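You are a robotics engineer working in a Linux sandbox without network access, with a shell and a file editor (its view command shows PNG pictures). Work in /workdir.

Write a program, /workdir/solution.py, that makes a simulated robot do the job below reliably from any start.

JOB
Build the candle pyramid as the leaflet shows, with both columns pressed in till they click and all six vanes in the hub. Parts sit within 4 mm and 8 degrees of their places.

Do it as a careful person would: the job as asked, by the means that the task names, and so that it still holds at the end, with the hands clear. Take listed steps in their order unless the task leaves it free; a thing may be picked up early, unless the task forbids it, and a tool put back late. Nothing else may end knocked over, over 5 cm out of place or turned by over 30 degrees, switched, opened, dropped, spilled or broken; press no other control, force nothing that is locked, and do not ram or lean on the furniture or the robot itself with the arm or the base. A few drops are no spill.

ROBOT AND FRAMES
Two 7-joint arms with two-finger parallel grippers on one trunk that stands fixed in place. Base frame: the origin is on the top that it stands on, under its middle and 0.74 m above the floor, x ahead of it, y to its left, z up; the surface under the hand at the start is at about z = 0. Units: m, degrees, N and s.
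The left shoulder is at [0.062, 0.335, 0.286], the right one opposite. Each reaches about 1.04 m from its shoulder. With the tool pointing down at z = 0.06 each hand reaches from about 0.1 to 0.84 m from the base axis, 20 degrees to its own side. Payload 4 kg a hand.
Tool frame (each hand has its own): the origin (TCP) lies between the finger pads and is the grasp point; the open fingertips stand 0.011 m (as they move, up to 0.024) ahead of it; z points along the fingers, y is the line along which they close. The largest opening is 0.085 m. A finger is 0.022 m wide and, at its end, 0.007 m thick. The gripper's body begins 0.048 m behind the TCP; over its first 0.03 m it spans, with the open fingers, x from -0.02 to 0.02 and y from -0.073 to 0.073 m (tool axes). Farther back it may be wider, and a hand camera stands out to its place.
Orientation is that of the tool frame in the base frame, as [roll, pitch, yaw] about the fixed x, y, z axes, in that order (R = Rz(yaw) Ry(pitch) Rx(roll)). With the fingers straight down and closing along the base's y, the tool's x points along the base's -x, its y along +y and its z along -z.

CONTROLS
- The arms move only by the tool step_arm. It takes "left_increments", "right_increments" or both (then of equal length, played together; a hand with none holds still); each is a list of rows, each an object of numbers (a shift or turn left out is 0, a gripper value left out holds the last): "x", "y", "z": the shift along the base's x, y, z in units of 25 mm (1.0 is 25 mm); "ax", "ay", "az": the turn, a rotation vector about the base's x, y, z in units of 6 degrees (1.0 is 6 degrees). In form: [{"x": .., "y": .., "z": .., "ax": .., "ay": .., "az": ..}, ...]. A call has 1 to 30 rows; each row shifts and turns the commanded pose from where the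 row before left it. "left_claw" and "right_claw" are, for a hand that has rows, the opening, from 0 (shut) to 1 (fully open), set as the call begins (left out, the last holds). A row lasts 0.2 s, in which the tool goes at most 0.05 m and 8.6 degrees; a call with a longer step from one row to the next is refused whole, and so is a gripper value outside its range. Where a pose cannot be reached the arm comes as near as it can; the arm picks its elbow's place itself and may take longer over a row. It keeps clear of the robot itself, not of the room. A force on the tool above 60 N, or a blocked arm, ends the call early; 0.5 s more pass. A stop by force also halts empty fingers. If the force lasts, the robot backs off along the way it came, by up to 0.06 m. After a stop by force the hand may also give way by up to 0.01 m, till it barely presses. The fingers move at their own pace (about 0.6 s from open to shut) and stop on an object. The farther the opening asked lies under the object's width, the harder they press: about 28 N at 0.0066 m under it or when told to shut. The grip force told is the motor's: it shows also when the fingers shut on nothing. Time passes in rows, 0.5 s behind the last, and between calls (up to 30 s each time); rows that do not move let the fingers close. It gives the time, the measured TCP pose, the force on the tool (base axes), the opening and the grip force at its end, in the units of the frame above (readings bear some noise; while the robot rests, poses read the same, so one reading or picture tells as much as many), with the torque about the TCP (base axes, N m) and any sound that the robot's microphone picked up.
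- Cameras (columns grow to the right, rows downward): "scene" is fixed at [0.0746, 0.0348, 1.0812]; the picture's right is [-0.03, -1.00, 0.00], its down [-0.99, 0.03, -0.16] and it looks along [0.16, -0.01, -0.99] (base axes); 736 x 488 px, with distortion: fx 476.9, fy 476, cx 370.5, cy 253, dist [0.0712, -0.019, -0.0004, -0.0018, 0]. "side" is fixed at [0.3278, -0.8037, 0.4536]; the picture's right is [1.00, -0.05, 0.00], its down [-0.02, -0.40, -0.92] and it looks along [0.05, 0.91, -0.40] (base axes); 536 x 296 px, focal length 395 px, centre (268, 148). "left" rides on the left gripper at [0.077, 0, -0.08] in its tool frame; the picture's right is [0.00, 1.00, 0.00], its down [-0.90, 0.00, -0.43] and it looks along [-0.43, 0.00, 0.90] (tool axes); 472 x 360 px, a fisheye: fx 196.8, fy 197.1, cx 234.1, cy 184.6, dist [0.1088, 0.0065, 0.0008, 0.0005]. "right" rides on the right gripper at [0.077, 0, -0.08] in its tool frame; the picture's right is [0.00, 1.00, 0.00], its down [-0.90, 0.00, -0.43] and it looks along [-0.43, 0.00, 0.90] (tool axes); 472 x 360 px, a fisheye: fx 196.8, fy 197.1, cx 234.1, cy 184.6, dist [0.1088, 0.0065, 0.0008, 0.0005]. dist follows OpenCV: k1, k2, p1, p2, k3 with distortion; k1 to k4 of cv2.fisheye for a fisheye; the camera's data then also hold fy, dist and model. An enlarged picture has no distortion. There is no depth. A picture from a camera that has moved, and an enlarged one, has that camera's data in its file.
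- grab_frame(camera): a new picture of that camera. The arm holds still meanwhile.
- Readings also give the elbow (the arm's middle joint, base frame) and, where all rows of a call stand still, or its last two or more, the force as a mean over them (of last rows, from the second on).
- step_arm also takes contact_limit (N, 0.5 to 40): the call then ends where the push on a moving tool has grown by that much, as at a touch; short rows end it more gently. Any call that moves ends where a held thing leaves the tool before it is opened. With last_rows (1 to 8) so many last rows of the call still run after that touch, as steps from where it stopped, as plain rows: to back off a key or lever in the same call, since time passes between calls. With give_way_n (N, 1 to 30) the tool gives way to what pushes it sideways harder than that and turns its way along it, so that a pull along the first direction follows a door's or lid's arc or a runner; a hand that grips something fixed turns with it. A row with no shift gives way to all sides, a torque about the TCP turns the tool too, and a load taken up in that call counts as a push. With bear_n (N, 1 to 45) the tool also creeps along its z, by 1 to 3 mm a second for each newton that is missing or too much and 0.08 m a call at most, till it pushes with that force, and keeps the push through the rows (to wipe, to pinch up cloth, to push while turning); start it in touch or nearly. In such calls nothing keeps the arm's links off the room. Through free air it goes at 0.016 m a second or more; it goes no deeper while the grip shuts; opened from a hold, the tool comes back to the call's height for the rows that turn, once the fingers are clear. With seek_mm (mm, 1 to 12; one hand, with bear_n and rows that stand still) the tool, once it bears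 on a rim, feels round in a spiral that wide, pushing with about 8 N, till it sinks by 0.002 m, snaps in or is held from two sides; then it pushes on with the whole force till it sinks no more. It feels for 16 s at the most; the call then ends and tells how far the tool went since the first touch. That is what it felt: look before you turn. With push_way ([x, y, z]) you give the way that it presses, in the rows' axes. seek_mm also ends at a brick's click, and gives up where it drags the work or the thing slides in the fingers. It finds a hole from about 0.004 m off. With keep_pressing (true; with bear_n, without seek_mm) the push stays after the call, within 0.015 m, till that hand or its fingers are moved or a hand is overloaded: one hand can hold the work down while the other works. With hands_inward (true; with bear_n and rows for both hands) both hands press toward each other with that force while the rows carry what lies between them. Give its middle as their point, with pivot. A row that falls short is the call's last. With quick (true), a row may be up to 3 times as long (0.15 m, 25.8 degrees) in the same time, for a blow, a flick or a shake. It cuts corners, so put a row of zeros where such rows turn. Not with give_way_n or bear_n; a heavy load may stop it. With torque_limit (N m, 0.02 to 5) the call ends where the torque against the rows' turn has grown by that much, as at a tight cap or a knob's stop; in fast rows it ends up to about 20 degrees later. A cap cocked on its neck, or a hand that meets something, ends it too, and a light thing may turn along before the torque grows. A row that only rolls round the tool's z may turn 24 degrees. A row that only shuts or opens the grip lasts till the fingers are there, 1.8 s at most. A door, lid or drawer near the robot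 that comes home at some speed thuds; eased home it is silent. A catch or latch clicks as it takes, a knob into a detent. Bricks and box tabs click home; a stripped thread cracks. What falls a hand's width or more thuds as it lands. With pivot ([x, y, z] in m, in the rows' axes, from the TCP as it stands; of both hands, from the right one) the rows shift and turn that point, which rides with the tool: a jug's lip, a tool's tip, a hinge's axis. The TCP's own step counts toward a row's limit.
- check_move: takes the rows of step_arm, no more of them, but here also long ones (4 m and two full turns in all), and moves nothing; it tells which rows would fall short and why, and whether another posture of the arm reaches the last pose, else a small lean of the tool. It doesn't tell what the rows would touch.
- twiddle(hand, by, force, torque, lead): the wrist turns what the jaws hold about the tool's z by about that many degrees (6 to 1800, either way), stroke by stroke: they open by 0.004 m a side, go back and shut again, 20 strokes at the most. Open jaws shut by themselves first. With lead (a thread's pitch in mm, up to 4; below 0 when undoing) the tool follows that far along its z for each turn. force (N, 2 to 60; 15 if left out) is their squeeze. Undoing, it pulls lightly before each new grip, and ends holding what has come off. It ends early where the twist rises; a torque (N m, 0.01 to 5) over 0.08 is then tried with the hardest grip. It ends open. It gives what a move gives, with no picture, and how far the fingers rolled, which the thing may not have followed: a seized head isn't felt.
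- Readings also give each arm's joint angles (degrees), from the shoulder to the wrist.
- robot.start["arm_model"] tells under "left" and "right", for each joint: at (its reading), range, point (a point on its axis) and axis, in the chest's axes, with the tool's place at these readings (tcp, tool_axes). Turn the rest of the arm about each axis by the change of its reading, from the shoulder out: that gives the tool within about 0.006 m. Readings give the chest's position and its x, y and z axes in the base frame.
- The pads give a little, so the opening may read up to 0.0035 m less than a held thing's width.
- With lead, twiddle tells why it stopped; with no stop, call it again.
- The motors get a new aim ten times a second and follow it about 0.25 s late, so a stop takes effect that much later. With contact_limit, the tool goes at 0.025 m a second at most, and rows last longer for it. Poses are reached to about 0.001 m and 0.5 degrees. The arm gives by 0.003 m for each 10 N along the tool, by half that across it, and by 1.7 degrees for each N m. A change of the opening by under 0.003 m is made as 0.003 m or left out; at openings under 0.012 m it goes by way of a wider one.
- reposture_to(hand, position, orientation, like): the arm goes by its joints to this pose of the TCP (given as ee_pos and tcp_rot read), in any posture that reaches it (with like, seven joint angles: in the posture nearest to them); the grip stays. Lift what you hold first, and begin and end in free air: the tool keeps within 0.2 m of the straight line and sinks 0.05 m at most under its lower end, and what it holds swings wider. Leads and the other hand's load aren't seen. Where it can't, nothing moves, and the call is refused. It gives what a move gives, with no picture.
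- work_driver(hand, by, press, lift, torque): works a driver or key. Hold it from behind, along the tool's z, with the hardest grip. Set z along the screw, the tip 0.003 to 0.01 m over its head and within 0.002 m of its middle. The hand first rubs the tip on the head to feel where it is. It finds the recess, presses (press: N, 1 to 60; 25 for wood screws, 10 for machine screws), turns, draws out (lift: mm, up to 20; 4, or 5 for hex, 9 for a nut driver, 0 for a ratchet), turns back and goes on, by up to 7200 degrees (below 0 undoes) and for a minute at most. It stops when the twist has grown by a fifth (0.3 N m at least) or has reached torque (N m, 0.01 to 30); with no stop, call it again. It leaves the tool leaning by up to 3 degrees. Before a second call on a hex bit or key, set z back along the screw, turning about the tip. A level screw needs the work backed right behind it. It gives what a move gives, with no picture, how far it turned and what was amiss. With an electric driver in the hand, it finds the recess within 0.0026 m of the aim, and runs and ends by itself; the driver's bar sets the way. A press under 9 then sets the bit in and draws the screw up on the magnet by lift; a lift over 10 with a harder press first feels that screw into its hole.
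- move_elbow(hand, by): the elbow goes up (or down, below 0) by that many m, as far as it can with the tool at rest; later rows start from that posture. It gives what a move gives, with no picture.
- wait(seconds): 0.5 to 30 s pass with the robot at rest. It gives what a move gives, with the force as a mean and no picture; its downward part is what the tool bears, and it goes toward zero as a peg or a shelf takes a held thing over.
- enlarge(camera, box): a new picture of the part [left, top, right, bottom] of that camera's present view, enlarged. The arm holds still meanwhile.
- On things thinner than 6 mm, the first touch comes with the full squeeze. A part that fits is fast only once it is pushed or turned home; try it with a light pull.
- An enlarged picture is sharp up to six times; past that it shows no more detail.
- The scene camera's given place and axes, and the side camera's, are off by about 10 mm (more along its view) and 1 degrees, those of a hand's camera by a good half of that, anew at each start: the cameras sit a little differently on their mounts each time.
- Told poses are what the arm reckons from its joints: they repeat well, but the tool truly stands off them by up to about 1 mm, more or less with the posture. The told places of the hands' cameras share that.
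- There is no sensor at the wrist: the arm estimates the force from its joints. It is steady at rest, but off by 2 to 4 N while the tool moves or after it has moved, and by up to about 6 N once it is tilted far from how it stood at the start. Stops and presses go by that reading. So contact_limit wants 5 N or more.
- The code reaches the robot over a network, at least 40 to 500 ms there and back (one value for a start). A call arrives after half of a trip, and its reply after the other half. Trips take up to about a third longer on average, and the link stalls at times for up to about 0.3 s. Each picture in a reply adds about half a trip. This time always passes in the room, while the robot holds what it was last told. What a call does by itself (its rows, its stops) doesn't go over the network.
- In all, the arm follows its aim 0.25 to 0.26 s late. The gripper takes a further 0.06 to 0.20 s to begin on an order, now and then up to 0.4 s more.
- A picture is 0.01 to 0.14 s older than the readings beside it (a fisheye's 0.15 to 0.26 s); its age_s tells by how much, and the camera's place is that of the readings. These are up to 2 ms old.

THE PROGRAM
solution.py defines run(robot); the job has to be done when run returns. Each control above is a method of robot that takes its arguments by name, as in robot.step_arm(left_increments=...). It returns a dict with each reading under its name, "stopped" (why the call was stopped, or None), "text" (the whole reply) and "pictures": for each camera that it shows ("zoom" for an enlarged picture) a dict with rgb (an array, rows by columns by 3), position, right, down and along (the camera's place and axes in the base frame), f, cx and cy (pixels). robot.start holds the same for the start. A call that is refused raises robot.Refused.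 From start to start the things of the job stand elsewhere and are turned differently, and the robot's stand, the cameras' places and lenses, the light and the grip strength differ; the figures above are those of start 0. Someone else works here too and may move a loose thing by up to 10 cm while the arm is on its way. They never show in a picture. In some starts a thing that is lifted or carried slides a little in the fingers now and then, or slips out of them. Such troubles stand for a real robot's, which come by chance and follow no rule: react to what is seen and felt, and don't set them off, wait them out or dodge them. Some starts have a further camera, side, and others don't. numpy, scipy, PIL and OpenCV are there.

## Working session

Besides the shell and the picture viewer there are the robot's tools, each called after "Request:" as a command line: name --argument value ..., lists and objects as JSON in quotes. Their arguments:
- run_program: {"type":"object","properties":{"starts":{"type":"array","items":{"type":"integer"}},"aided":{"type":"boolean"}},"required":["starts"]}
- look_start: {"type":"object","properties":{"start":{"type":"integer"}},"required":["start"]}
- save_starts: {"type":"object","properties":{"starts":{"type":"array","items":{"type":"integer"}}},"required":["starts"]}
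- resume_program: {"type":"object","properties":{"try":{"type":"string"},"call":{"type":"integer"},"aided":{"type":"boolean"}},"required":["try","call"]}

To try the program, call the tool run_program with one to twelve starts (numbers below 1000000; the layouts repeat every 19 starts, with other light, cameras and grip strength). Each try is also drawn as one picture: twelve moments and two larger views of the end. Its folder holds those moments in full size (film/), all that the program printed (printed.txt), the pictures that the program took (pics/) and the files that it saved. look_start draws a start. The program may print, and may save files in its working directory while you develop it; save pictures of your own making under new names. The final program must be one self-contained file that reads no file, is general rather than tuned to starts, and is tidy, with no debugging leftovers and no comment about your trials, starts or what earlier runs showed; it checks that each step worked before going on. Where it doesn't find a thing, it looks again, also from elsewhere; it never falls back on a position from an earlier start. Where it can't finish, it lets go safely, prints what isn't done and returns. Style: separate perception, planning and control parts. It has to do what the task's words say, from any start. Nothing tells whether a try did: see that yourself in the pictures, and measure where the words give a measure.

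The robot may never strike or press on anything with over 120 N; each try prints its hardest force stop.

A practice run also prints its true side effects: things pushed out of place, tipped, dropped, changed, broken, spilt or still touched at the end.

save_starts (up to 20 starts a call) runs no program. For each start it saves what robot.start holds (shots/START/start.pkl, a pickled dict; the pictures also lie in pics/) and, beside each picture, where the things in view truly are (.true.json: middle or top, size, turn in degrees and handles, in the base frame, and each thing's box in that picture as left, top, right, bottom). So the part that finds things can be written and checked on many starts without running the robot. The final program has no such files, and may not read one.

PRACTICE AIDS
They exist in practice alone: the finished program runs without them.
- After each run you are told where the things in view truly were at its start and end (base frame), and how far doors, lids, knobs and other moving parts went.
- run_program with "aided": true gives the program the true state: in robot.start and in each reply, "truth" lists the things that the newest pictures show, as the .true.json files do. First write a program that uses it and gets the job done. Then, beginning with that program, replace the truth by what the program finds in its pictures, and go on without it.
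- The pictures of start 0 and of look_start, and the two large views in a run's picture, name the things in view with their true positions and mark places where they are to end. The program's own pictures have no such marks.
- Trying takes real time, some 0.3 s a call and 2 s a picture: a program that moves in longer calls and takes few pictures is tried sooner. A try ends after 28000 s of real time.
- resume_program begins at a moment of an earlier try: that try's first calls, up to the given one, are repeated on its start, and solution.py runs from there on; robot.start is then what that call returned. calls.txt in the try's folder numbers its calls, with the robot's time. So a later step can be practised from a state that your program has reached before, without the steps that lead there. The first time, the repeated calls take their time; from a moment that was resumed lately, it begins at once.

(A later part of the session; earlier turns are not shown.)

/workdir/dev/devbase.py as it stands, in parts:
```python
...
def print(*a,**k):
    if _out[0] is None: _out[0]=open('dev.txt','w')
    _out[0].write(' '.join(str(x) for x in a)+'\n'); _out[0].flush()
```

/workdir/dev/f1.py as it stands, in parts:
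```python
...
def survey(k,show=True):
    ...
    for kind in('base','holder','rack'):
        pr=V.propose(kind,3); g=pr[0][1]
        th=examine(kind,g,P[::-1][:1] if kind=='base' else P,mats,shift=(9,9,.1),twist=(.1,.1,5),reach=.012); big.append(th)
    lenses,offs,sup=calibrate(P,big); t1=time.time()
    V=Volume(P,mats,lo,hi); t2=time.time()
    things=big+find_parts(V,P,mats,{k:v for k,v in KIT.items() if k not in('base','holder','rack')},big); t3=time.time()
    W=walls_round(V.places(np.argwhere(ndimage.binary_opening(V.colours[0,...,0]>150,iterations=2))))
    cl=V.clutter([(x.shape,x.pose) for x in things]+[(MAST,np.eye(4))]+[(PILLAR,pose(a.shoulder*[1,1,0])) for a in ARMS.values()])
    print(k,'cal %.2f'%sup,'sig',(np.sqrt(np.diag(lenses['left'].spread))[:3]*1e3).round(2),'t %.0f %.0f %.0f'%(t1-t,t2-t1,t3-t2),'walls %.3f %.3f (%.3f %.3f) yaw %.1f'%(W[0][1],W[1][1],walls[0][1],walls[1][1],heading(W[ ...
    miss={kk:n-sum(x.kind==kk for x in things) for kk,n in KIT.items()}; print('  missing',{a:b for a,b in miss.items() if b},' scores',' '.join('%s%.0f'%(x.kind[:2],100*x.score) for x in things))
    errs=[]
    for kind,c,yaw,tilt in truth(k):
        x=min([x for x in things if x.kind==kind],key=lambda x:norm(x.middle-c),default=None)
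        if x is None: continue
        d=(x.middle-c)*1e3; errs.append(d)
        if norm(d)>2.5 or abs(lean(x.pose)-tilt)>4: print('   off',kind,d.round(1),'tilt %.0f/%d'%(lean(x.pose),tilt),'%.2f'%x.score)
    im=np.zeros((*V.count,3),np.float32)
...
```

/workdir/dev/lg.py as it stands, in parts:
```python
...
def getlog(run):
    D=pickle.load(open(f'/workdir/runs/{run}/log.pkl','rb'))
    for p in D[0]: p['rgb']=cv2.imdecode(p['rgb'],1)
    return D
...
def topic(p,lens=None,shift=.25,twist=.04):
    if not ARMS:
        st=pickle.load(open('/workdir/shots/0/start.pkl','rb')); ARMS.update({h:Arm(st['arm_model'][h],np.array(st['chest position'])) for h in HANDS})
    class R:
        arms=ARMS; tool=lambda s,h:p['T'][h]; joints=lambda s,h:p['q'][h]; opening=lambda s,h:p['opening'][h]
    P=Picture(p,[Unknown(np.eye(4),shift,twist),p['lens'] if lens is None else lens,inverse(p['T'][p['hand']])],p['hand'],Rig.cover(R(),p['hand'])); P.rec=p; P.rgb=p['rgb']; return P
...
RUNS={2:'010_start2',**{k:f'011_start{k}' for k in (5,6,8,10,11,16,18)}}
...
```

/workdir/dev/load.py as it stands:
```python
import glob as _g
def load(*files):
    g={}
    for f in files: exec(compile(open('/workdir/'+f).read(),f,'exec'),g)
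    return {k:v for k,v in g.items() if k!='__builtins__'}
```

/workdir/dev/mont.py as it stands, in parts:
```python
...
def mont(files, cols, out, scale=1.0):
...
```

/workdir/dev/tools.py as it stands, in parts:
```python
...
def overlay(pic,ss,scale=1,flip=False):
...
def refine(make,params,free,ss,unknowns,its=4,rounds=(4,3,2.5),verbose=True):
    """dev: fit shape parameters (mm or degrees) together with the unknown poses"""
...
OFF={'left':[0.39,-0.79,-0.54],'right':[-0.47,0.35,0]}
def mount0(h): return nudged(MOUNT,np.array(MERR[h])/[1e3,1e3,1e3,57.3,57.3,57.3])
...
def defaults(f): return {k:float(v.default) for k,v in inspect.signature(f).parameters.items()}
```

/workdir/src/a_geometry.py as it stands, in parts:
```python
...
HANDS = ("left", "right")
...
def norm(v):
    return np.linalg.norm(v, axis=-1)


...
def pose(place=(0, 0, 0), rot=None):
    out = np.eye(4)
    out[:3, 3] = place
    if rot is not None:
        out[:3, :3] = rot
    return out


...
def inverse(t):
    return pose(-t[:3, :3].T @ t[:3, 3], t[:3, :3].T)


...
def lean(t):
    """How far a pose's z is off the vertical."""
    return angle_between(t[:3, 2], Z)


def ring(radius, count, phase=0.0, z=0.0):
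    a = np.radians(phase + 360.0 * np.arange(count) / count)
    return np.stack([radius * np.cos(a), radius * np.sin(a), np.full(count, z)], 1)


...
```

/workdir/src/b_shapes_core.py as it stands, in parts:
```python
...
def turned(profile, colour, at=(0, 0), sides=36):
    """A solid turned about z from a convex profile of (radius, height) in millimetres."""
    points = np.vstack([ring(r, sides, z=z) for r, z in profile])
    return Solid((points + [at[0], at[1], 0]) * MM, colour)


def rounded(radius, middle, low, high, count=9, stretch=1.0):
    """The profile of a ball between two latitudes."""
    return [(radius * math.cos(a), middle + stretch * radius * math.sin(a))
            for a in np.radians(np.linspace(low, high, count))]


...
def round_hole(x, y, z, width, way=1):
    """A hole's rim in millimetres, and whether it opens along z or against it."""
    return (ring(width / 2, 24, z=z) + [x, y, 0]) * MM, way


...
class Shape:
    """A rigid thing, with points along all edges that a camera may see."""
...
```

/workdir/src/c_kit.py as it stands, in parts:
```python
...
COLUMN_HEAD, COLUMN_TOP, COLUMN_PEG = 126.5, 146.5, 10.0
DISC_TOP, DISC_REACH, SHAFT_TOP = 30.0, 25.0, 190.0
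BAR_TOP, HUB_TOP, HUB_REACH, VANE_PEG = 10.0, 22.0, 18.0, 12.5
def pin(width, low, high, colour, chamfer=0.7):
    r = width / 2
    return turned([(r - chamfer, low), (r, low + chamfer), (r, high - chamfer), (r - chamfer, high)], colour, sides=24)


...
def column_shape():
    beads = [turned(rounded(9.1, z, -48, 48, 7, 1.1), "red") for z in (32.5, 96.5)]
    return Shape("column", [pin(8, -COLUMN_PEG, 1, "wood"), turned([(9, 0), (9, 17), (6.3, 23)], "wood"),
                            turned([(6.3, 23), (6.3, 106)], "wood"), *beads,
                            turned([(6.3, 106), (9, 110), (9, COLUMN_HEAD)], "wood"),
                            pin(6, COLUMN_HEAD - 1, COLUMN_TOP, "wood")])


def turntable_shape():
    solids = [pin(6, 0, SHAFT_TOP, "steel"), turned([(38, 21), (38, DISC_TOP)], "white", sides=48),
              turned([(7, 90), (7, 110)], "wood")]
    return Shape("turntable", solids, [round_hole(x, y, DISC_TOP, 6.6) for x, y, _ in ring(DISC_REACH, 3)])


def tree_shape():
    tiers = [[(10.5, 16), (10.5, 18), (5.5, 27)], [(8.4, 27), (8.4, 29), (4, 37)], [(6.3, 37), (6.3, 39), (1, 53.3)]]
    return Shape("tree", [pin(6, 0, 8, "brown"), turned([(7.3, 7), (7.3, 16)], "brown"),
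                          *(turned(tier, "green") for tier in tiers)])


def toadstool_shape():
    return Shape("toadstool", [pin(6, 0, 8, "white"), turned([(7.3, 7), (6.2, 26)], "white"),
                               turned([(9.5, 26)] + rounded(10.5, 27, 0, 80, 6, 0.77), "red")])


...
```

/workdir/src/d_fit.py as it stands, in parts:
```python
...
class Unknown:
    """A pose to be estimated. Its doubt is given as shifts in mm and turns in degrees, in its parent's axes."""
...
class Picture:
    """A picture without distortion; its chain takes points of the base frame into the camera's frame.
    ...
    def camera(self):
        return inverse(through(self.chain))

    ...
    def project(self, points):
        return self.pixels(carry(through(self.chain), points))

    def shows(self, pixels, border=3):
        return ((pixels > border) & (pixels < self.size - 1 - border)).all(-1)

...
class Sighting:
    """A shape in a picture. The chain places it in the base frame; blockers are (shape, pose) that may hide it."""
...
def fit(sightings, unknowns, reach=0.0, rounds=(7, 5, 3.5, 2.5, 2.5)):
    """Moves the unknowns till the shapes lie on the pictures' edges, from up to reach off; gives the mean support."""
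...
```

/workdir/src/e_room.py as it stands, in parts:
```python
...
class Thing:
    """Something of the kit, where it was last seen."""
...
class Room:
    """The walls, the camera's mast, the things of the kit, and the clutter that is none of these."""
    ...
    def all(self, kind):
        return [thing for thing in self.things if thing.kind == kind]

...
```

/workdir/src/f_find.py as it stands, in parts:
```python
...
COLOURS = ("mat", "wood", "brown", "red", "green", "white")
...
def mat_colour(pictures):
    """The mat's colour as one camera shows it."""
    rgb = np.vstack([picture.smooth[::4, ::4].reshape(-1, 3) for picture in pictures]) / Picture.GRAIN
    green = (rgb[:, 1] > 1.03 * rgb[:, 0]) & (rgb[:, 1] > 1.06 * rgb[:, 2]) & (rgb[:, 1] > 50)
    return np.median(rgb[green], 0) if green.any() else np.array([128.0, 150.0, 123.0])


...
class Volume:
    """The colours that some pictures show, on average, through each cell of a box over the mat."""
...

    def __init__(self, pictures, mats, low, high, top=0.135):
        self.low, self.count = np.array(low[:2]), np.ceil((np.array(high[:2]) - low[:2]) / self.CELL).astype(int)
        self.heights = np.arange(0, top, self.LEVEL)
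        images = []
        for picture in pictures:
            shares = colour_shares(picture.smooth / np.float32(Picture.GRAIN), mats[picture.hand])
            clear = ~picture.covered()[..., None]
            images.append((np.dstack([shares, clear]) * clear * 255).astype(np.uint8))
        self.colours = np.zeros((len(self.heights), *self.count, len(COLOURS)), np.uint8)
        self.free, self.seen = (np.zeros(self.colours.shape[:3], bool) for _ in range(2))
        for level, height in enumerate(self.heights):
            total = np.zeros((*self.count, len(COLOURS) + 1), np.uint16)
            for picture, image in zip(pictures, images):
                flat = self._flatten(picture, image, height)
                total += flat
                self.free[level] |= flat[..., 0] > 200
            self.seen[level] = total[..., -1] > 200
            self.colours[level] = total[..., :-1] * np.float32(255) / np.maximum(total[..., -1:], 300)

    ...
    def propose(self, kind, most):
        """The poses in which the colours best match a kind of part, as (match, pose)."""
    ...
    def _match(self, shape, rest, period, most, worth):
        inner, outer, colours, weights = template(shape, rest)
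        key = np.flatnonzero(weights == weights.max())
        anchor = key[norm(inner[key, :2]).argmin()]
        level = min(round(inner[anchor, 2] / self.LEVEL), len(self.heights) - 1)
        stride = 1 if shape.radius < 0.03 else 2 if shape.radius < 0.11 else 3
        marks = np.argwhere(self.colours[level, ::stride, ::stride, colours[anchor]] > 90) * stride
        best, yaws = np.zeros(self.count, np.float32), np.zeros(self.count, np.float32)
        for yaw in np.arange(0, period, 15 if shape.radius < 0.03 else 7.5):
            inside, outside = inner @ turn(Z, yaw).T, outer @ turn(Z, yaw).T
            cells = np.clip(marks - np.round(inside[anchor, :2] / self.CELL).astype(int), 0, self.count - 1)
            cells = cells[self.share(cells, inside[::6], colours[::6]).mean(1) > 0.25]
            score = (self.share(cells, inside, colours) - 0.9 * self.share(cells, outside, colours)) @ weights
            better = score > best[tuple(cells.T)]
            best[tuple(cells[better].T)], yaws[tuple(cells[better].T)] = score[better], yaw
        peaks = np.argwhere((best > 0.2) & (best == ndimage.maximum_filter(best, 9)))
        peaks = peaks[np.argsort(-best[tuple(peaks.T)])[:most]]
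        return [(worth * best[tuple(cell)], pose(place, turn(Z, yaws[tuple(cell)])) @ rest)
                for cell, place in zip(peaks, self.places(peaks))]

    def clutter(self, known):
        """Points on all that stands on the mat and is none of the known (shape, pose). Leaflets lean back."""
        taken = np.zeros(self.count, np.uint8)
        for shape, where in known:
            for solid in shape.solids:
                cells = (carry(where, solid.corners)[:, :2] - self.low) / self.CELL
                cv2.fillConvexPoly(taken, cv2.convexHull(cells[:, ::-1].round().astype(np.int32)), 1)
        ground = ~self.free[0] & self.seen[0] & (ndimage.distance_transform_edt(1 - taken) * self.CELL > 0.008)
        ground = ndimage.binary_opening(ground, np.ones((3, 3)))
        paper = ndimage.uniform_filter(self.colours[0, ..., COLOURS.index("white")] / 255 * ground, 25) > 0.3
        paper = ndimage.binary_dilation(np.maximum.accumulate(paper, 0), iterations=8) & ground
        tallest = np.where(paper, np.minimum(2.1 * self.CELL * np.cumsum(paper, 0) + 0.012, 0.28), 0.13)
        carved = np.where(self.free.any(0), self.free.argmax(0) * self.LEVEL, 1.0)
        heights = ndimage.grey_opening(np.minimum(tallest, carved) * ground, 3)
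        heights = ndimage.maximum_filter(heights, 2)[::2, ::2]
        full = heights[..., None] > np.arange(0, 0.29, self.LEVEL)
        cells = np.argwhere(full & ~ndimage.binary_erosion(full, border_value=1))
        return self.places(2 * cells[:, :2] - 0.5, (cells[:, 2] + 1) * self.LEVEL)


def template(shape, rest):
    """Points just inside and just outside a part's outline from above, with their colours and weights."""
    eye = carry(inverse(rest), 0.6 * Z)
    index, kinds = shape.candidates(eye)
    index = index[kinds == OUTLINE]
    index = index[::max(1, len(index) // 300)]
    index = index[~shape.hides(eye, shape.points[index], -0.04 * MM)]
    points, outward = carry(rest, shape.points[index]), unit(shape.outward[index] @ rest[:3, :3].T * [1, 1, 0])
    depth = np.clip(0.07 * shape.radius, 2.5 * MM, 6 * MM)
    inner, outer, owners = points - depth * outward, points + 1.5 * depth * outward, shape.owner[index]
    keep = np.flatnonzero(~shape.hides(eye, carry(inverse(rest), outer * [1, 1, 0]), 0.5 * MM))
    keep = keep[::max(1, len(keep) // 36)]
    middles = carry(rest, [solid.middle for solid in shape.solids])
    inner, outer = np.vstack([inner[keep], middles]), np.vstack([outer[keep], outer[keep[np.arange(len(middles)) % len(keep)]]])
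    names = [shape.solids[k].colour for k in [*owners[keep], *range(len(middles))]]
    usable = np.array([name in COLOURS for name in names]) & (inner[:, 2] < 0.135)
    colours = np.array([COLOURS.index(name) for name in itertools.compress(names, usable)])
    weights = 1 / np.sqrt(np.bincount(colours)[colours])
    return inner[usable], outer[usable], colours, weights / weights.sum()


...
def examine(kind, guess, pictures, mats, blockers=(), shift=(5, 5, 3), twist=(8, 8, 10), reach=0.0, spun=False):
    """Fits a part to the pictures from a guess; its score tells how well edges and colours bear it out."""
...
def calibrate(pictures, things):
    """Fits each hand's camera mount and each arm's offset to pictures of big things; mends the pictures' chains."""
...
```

View /workdir/view/a.png

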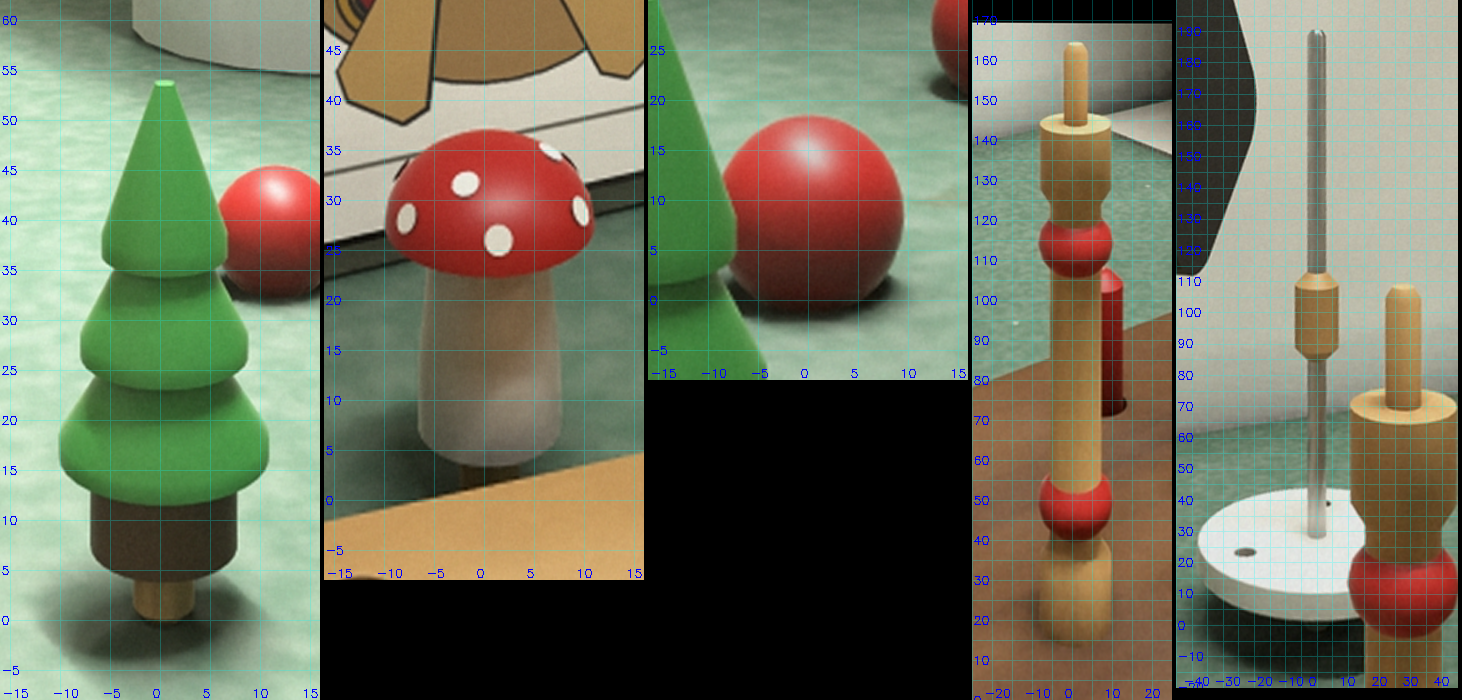

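```bash
cd /workdir/dev && cat > sh3.py <<'E'
from lg import *
L=pickle.load(open('/workdir/runs/006_start0/log.pkl','rb'))
L7=pickle.load(open('/workdir/runs/007_start0/log.pkl','rb'))
def pic(p):
    h=p['hand']; P=Picture(p,[Unknown(np.eye(4),.3,.04),inverse(mount0(h)),inverse(p['T'][h]),pose(np.array(OFF[h])*1e-3)],h); P.rgb=p['rgb']; return P
def tree(pw=3,tr=7.3,t0=7,r1=10.5,a1=16,b1=18,n1=5.5,r2=8.4,a2=27,b2=29,n2=4,r3=6.3,a3=37,b3=39,n3=1,top=53.5):
    tiers=[[(r1,a1),(r1,b1),(n1,a2)],[(r2,a2),(r2,b2),(n2,a3)],[(r3,a3),(r3,b3),(n3,top)]]
    return Shape('tree',[pin(2*pw,0,t0+1,'wood'),turned([(tr,t0),(tr,a1)],'dark'),*(turned(t,'green') for t in tiers)])
def toad(pw=3,s0=7.3,t0=7,s1=6.2,c0=26,R=10.5,m=27,st=7.7):
    return Shape('toadstool',[pin(2*pw,0,t0+1,'wood'),turned([(s0,t0),(s1,c0)],'white'),turned([(R,c0)]+rounded(R,m,0,80,7,st/10),'red')])
def column(peg=8,pw=4,fr=9,f1=17,f2=23,sr=6.3,b1=32.5,b2=96.5,br=9.1,bs=11,h0=106,h1=110,hr=9,head=126.5,top=146.5,pr=3):
    beads=[turned(rounded(br,z,-48,48,7,bs/10),'red') for z in (b1,b2)]
    return Shape('column',[pin(2*pw,-peg,1,'wood'),turned([(fr,0),(fr,f1),(sr,f2)],'wood'),turned([(sr,f2),(sr,h0)],'wood'),*beads,turned([(sr,h0),(hr,h1),(hr,head)],'wood'),pin(2*pr,head-1,top,'wood',1.2)])
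def tt(sr=3,top=190,R=38,d0=21,d1=30,s0=90,s1=110,sl=7,hr=25,hw=6.6,c=4):
    return Shape('turntable',[pin(2*sr,0,top,'steel'),turned([(R,d0),(R,d1)],'white',sides=48),turned([(sr+.5,s0-c),(sl,s0),(sl,s1),(sr+.5,s1+c)],'wood')],[round_hole(x,y,d1,hw) for x,y,_ in ring(hr,3)])
out=[]
for f,idx,T,sh_ in((tree,[8],pose([.218,-.131,0]),[2,2,.02]),(toad,[15],pose([.509,-.014,0]),[2,2,.02]),(column,[18,17,16],pose([.3668,-.1905,.018]),[2,2,.02]),(tt,[20],pose([.57,-.209,0]),[2,2,.02])):
    pr=defaults(f); sh=f(**pr); u=Unknown(T,sh_,[.02,.02,.02]); P=[pic(L[i]) for i in idx]; ss=[Sighting(p,sh,[u]) for p in P]; U=[u]+[p.wobble for p in P]
    fit(ss,U,0.004); refine(f,pr,list(pr),ss,U,its=4,rounds=(9,6),verbose=False); refine(f,pr,list(pr),ss,U,its=4); print(u.value[:3,3])
    out+=[overlay(P[0],ss,1.4,True)]
# column in the hand
p=L7[0]; P=pic(p); T=p['T']['right']; pr=defaults(column); sh=column(**pr); u=Unknown(pose(T[:3,3]-[0,0,.128]),3,.3); ss=[Sighting(P,sh,[u])]; fit(ss,[u],.005); refine(column,pr,['peg','pw','fr','f1','f2','b1'],ss,[u],its=5); out.append(overlay(P,ss,1.4,True))
mont(out,3,'../view/a.png',.75)
E
python3 sh3.py
```

```text
tree support 0.95 pw=3.09(0.11) tr=7.41(0.06) t0=6.59(0.13) r1=10.60(0.07) a1=15.66(0.13) b1=17.52(0.24) n1=5.36(0.19) r2=8.47(0.07) a2=25.76(0.13) b2=27.64(0.27) n2=4.28(0.16) r3=6.38(0.07) a3=35.86(0.14) b3=37.95(0.30) n3=1.12(0.10) top=52.59(0.24)
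[ 0.217 -0.132  0.   ]
toadstool support 0.80 pw=2.92(0.22) s0=7.43(0.06) t0=5.82(0.26) s1=5.75(0.11) c0=26.03(0.23) R=10.60(0.07) m=26.39(0.33) st=7.27(0.28)
[ 0.512 -0.016  0.   ]
column support 0.86 peg=5.82(1.00) pw=1.91(1.00) fr=8.79(0.12) f1=16.64(0.58) f2=19.53(0.32) sr=6.45(0.06) b1=30.42(0.35) b2=95.45(0.28) br=9.21(0.08) bs=8.68(0.46) h0=101.61(0.23) h1=110.32(0.59) hr=8.96(0.06) head=125.63(0.20) top=145.61(0.27) pr=3.02(0.07)
[ 0.368 -0.192  0.018]
turntable support 0.75 sr=3.00(0.06) top=189.14(0.48) R=38.11(0.24) d0=19.70(0.52) d1=27.95(0.49) s0=89.07(0.59) s1=108.45(0.55) sl=7.01(0.16) hr=25.00(1.00) hw=6.85(1.00) c=4.11(0.58)
[ 0.571 -0.209  0.   ]
column support 0.52 peg=7.81(0.12) pw=3.99(0.07) fr=8.99(0.08) f1=16.82(0.32) f2=22.47(0.34) b1=31.95(0.18)
```

View /workdir/view/a.png

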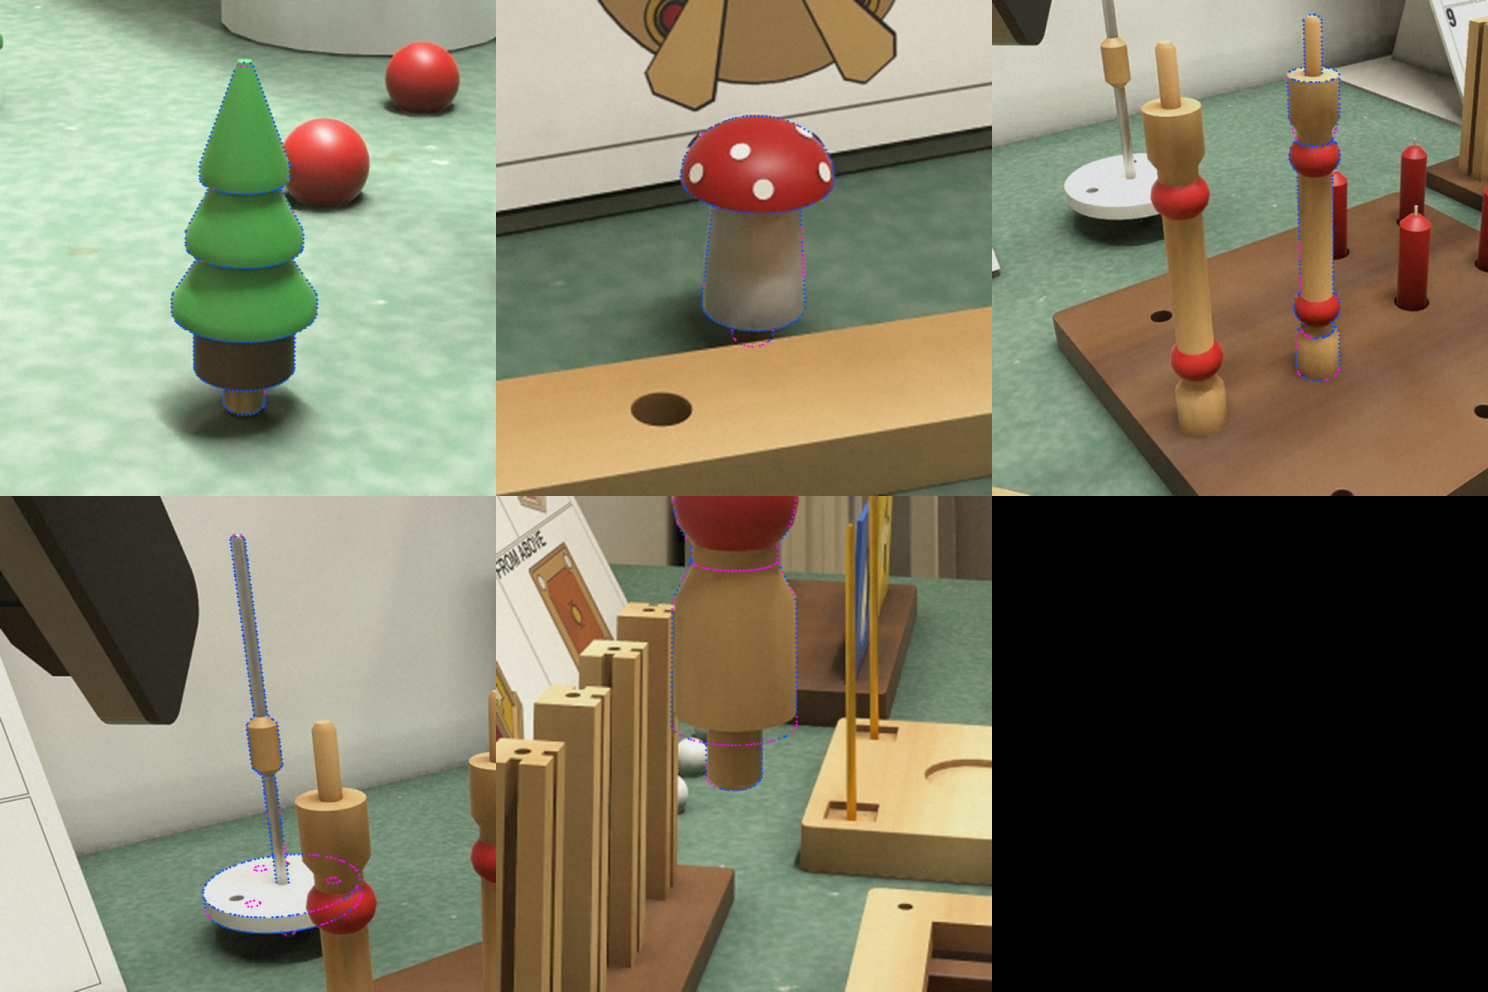

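```bash
cd /workdir && python3 - <<'E'
import re
def sub(f,a,b,n=1):
    s=open(f).read(); assert s.count(a)>=1,(f,a); open(f,'w').write(s.replace(a,b) if n==0 else s.replace(a,b,n))
f='src/c_kit.py'
sub(f,'DISC_TOP, DISC_REACH, SHAFT_TOP = 30.0, 25.0, 190.0','DISC_TOP, DISC_REACH, SHAFT_TOP, FIGURE_PEG = 29.0, 25.0, 190.0, 7.0')
sub(f,'''rounded(9.1, z, -48, 48, 7, 1.1), "red") for z in (32.5, 96.5)]''','''rounded(9.2, z, -45, 45, 7, 0.95), "red") for z in (31.0, 96.0)]''')
sub(f,'''turned([(9, 0), (9, 17), (6.3, 23)], "wood"),
                            turned([(6.3, 23), (6.3, 106)], "wood"), *beads,
                            turned([(6.3, 106), (9, 110), (9, COLUMN_HEAD)], "wood"),
                            pin(6, COLUMN_HEAD - 1, COLUMN_TOP, "wood")])''','''turned([(9, 0), (9, 15), (6.4, 21)], "wood"),
                            turned([(6.4, 20), (6.4, 107)], "wood"), *beads,
                            turned([(6.4, 105), (9, 111), (9, COLUMN_HEAD)], "wood"),
                            pin(6, COLUMN_HEAD - 1, COLUMN_TOP, "wood", 1.0)])''')
sub(f,'''turned([(7, 90), (7, 110)], "wood")]''','''turned([(3.5, 86), (7, 90), (7, 109.5), (3.5, 113.5)], "wood")]''')
sub(f,'''[[(10.5, 16), (10.5, 18), (5.5, 27)], [(8.4, 27), (8.4, 29), (4, 37)], [(6.3, 37), (6.3, 39), (1, 53.3)]]
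    return Shape("tree", [pin(6, 0, 8, "brown"), turned([(7.3, 7), (7.3, 16)], "brown"),''','''[[(10.6, 16.2), (10.6, 18.1), (5.3, 26.4)], [(8.5, 26.4), (8.5, 28.3), (4.3, 36.5)],
             [(6.4, 36.5), (6.4, 38.5), (1.1, 53.3)]]
    return Shape("tree", [pin(6, 0, 8, "wood"), turned([(7.4, FIGURE_PEG), (7.4, 16.2)], "bark"),''')
sub(f,'''[pin(6, 0, 8, "white"), turned([(7.3, 7), (6.2, 26)], "white"),
                               turned([(9.5, 26)] + rounded(10.5, 27, 0, 80, 6, 0.77), "red")])''','''[pin(6, 0, 8, "wood"), turned([(7.4, FIGURE_PEG), (5.8, 27)], "white"),
                               turned([(10.6, 27)] + rounded(10.6, 27.4, 0, 80, 7, 0.73), "red")])''')
f='src/f_find.py'
sub(f,'top=0.135):','top=0.155):')
sub(f,'(inner[:, 2] < 0.135)','(inner[:, 2] < 0.15)')
sub(f,'''        key = np.flatnonzero(weights == weights.max())
        anchor = key[norm(inner[key, :2]).argmin()]
''','''        key = np.flatnonzero(colours == np.bincount(colours).argmax())
        anchor = key[(norm(inner[key, :2]) - 0.01 * inner[key, 2]).argmin()]
''')
sub(f,'''        heights = ndimage.grey_opening(np.minimum(tallest, carved) * ground, 3)
''','''        heights = ndimage.grey_opening(np.minimum(tallest, np.where(sheet, 1.0, carved)) * ground, 3)
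''')
sub(f,'''        paper = ndimage.uniform_filter(self.colours[0, ..., COLOURS.index("white")] / 255 * ground, 25) > 0.3
        paper = ndimage.binary_dilation(np.maximum.accumulate(paper, 0), iterations=8) & ground
''','''        sheet = ndimage.uniform_filter(self.colours[0, ..., COLOURS.index("white")] / 255 * ground, 25) > 0.3
        sheet = np.maximum.accumulate(sheet, 0)
        ground |= ndimage.binary_erosion(sheet, iterations=8)
        paper = ndimage.binary_dilation(sheet, iterations=8) & ground
''')
sub('dev/f1.py',"""    print(k,'cal""","""    cl=cl[np.all([cl@n<o-.01 for n,o in W],0)]
    print(k,'cal""")
E
cd dev && (python3 f1.py 2 6 5 8 > /tmp/o1; cp ../view/a.png ../view/b.png; python3 f1.py 10 11 16 18 >> /tmp/o1); cat /tmp/o1
```

```text
2 cal 0.90 sig [0.29 0.28 0.58] t 4 2 14 walls 0.746 0.445 (0.747 0.431) yaw 0.0 clutter 33128 MB 294
  missing {'column': 1}  scores ba58 ho52 ra37 hu97 ca96 ca96 ca96 va95 ba95 kn93 kn93 ca92 va92 va92 va91 to91 va88 va85 tu84 tr71 co62 tr59
   off tree [ 2.  -2.8 -4.1] tilt 4/0 0.59
6 cal 0.90 sig [0.32 0.25 0.58] t 4 2 13 walls 0.745 0.445 (0.754 0.440) yaw 0.0 clutter 26146 MB 300
  missing {}  scores ba39 ho22 ra43 ba97 ca96 hu95 va95 ca94 kn94 ca94 va92 kn92 va92 ca92 va92 to90 va89 tu87 tr87 va81 co80 co77 tr75
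   off knob [-0.8 -0.3 -0.7] tilt 4/0 0.94
   off knob [-0.5 -0.9  0.4] tilt 5/0 0.92
5 cal 0.89 sig [0.28 0.27 0.58] t 4 2 15 walls 0.745 0.743 (0.753 0.750) yaw 0.0 clutter 24817 MB 306
  missing {}  scores ba86 ho16 ra48 ba97 va95 hu94 va94 ca94 va93 kn93 ca93 va93 va92 tu92 ca91 ca91 to90 va90 kn85 co83 co76 tr64 tr64
   off knob [-0.8 -0.2 -0.6] tilt 5/0 0.93
8 cal 0.91 sig [0.29 0.27 0.59] t 4 2 13 walls 0.697 0.594 (0.674 0.602) yaw 0.0 clutter 41409 MB 322
  missing {'column': 1}  scores ba15 ho51 ra16 ca96 ca96 ca94 va94 hu93 va92 va91 tu91 ba91 kn90 ca89 va88 kn88 va87 to87 va83 tr69 tr64 co48
   off knob [-0.5 -1.1 -0.4] tilt 10/0 0.88
10 cal 0.91 sig [0.3  0.26 0.56] t 3 2 15 walls 0.746 0.545 (0.765 0.525) yaw 0.0 clutter 27135 MB 293
  missing {'column': 1}  scores ba89 ho41 ra44 ba97 ca96 ca95 va94 tu93 va92 ca92 va89 va89 to88 ca85 hu85 co83 va80 kn80 kn79 va78 tr70 tr62
11 cal 0.87 sig [0.3  0.28 0.58] t 4 2 18 walls 0.697 0.594 (0.716 0.587) yaw 0.0 clutter 37376 MB 299
  missing {'column': 1}  scores ba64 ho33 ra39 ca98 ca96 kn95 ca94 va94 va94 ca91 tu91 va91 ba90 va90 va89 va86 kn84 co81 hu80 to78 tr67 tr67
   off knob [ 0.4 -1.7 -1. ] tilt 7/0 0.95
16 cal 0.88 sig [0.31 0.29 0.57] t 4 2 16 walls 0.697 0.493 (0.693 0.451) yaw 0.0 clutter 30061 MB 303
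  missing {'column': 1}  scores ba62 ho41 ra36 ca98 ca96 ca95 va93 kn92 ca91 va90 to89 va88 hu87 co86 ba86 kn84 tu82 va81 va79 va77 tr67 tr45
   off knob [-1.1 -0.1 -0.4] tilt 8/0 0.84
   off tree [-10.6  -3.3  -4.6] tilt 62/54 0.45
18 cal 0.90 sig [0.3  0.26 0.58] t 3 2 16 walls 0.747 0.544 (0.759 0.554) yaw 0.0 clutter 24395 MB 321
  missing {'column': 1}  scores ba36 ho55 ra35 ba97 tu94 ca92 va92 va91 ca91 va91 ca91 to91 ca91 va91 kn91 va88 va87 hu86 kn82 tr71 tr68 co43
   off bar [ 0.5 -0.4  0.1] tilt 4/0 0.97
```

View /workdir/view/a.png

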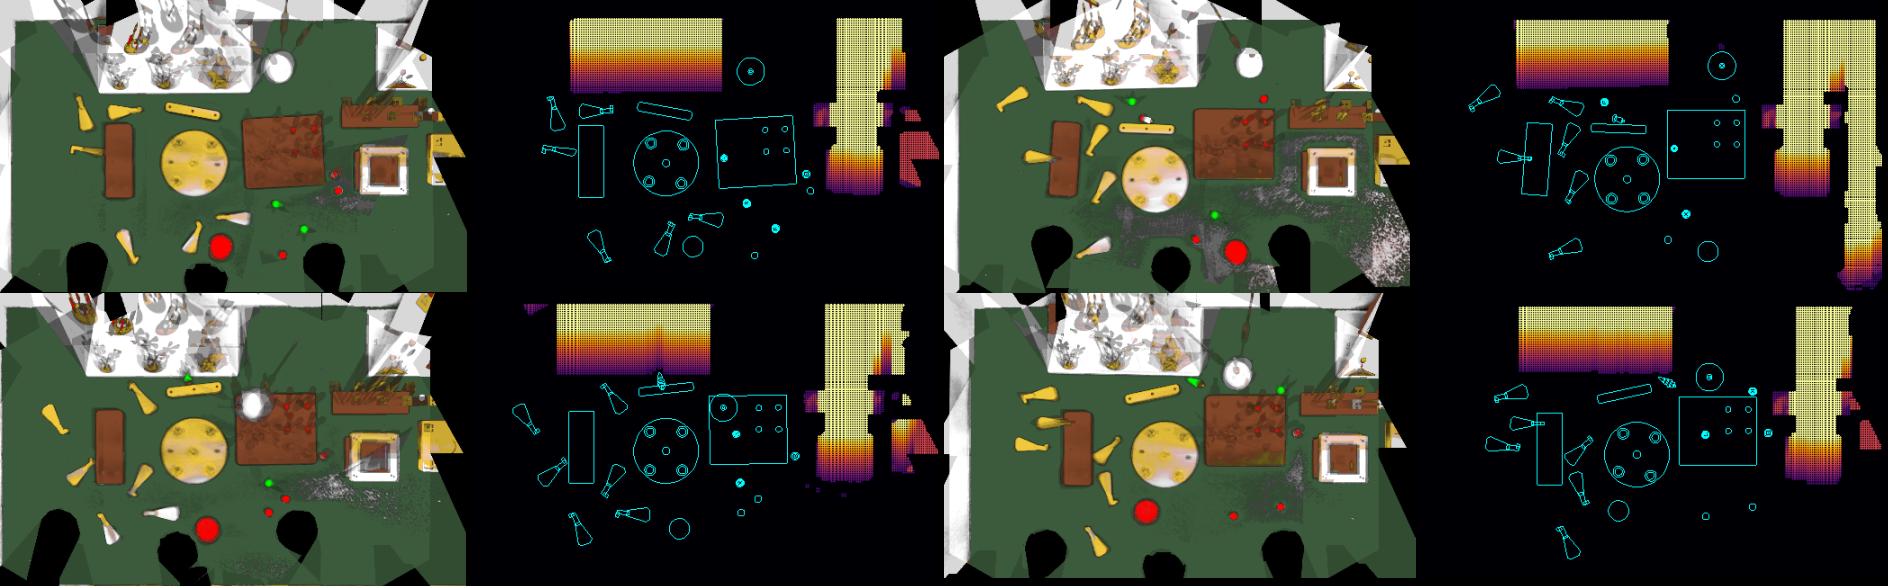

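```bash
cd /workdir/dev && cat > f2.py <<'E'
from lg import *
def prep(k):
    import os
    L,walls,_=getlog(RUNS[k]); P=[topic(p) for p in L[:28]]; room=Room(walls)
    mats={h:mat_colour([p for p in P if p.hand==h]) for h in HANDS}
    things=[Thing(*t) for t in pickle.load(open(f'/tmp/room{k}.pkl','rb'))[0]]
    calibrate(P,things[:3]); return P,mats,things
if __name__=='__main__':
  ims=[]
  for k in map(int,sys.argv[1:]):
    P,mats,things=prep(k); H=things[1].pose[:3,3]
    V=Volume(P,mats,H-.13,H+.13)
    for lv in (10,16,23,28):
        im=np.zeros((*V.count,3),np.float32)
        for c,col in enumerate([(60,90,60),(60,200,240),(40,70,130),(0,0,255),(0,255,0),(255,255,255)]): im+=V.colours[lv,...,c,None]/255*col
        ims.append(np.clip(im,0,255).astype(np.uint8)[::-1,::-1])
    for m,g in V.propose('column',4)[:6]:
        t=examine('column',g,P,mats); print(k,'%.2f'%m,g[:3,3],'%.0f'%lean(g),'->',t.pose[:3,3],'%.0f %.2f'%(lean(t.pose),t.score))
    near=sorted([p for p in P if p.shows(p.project(H+[0,.05,.08]),30)],key=lambda p:p.camera[2,3])
    ims+=[cv2.resize(p.rgb[::-1,::-1,::-1],(104*5//4,104),interpolation=cv2.INTER_AREA) for p in near[:1]]
  mont(ims,5,'../view/a.png',2.4)
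E
python3 f2.py 10 16 18
```

```text
10 0.74 [ 0.353 -0.186  0.01 ] 0 -> [ 0.355 -0.183  0.009] 1 0.22
10 0.63 [ 0.348 -0.186  0.019] 0 -> [ 0.351 -0.185  0.016] 2 0.18
10 0.61 [ 0.353 -0.126  0.01 ] 0 -> [ 0.351 -0.129  0.017] 0 0.81
10 0.47 [ 0.348 -0.131  0.019] 0 -> [ 0.351 -0.129  0.017] 0 0.81
10 0.27 [ 0.393 -0.251  0.028] 0 -> [ 0.389 -0.25   0.028] 2 0.09
10 0.26 [ 0.343 -0.191  0.028] 0 -> [ 0.343 -0.193  0.029] 1 0.11
16 0.72 [ 0.331 -0.243  0.01 ] 0 -> [ 0.33  -0.241  0.013] 1 0.29
16 0.58 [ 0.326 -0.188  0.01 ] 0 -> [ 0.328 -0.185  0.016] 0 0.54
16 0.56 [ 0.326 -0.243  0.019] 0 -> [ 0.329 -0.239  0.017] 1 0.66
16 0.47 [ 0.321 -0.188  0.019] 0 -> [ 0.323 -0.187  0.022] 1 0.16
16 0.29 [ 0.211 -0.363  0.028] 0 -> [ 0.213 -0.361  0.028] 1 0.04
16 0.27 [ 0.436 -0.158  0.019] 0 -> [ 0.433 -0.159  0.022] 2 0.09
18 0.67 [ 0.382 -0.191  0.01 ] 0 -> [ 0.38  -0.191  0.017] 0 0.80
18 0.66 [ 0.382 -0.136  0.01 ] 0 -> [ 0.38  -0.137  0.017] 0 0.78
18 0.55 [ 0.377 -0.196  0.019] 0 -> [ 0.381 -0.191  0.019] 3 0.33
18 0.51 [ 0.377 -0.141  0.019] 0 -> [ 0.38  -0.137  0.017] 0 0.76
18 0.30 [ 0.517 -0.226  0.019] 0 -> [ 0.521 -0.223  0.02 ] 2 0.12
18 0.30 [ 0.412 -0.246  0.028] 0 -> [ 0.413 -0.248  0.028] 2 0.08
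```

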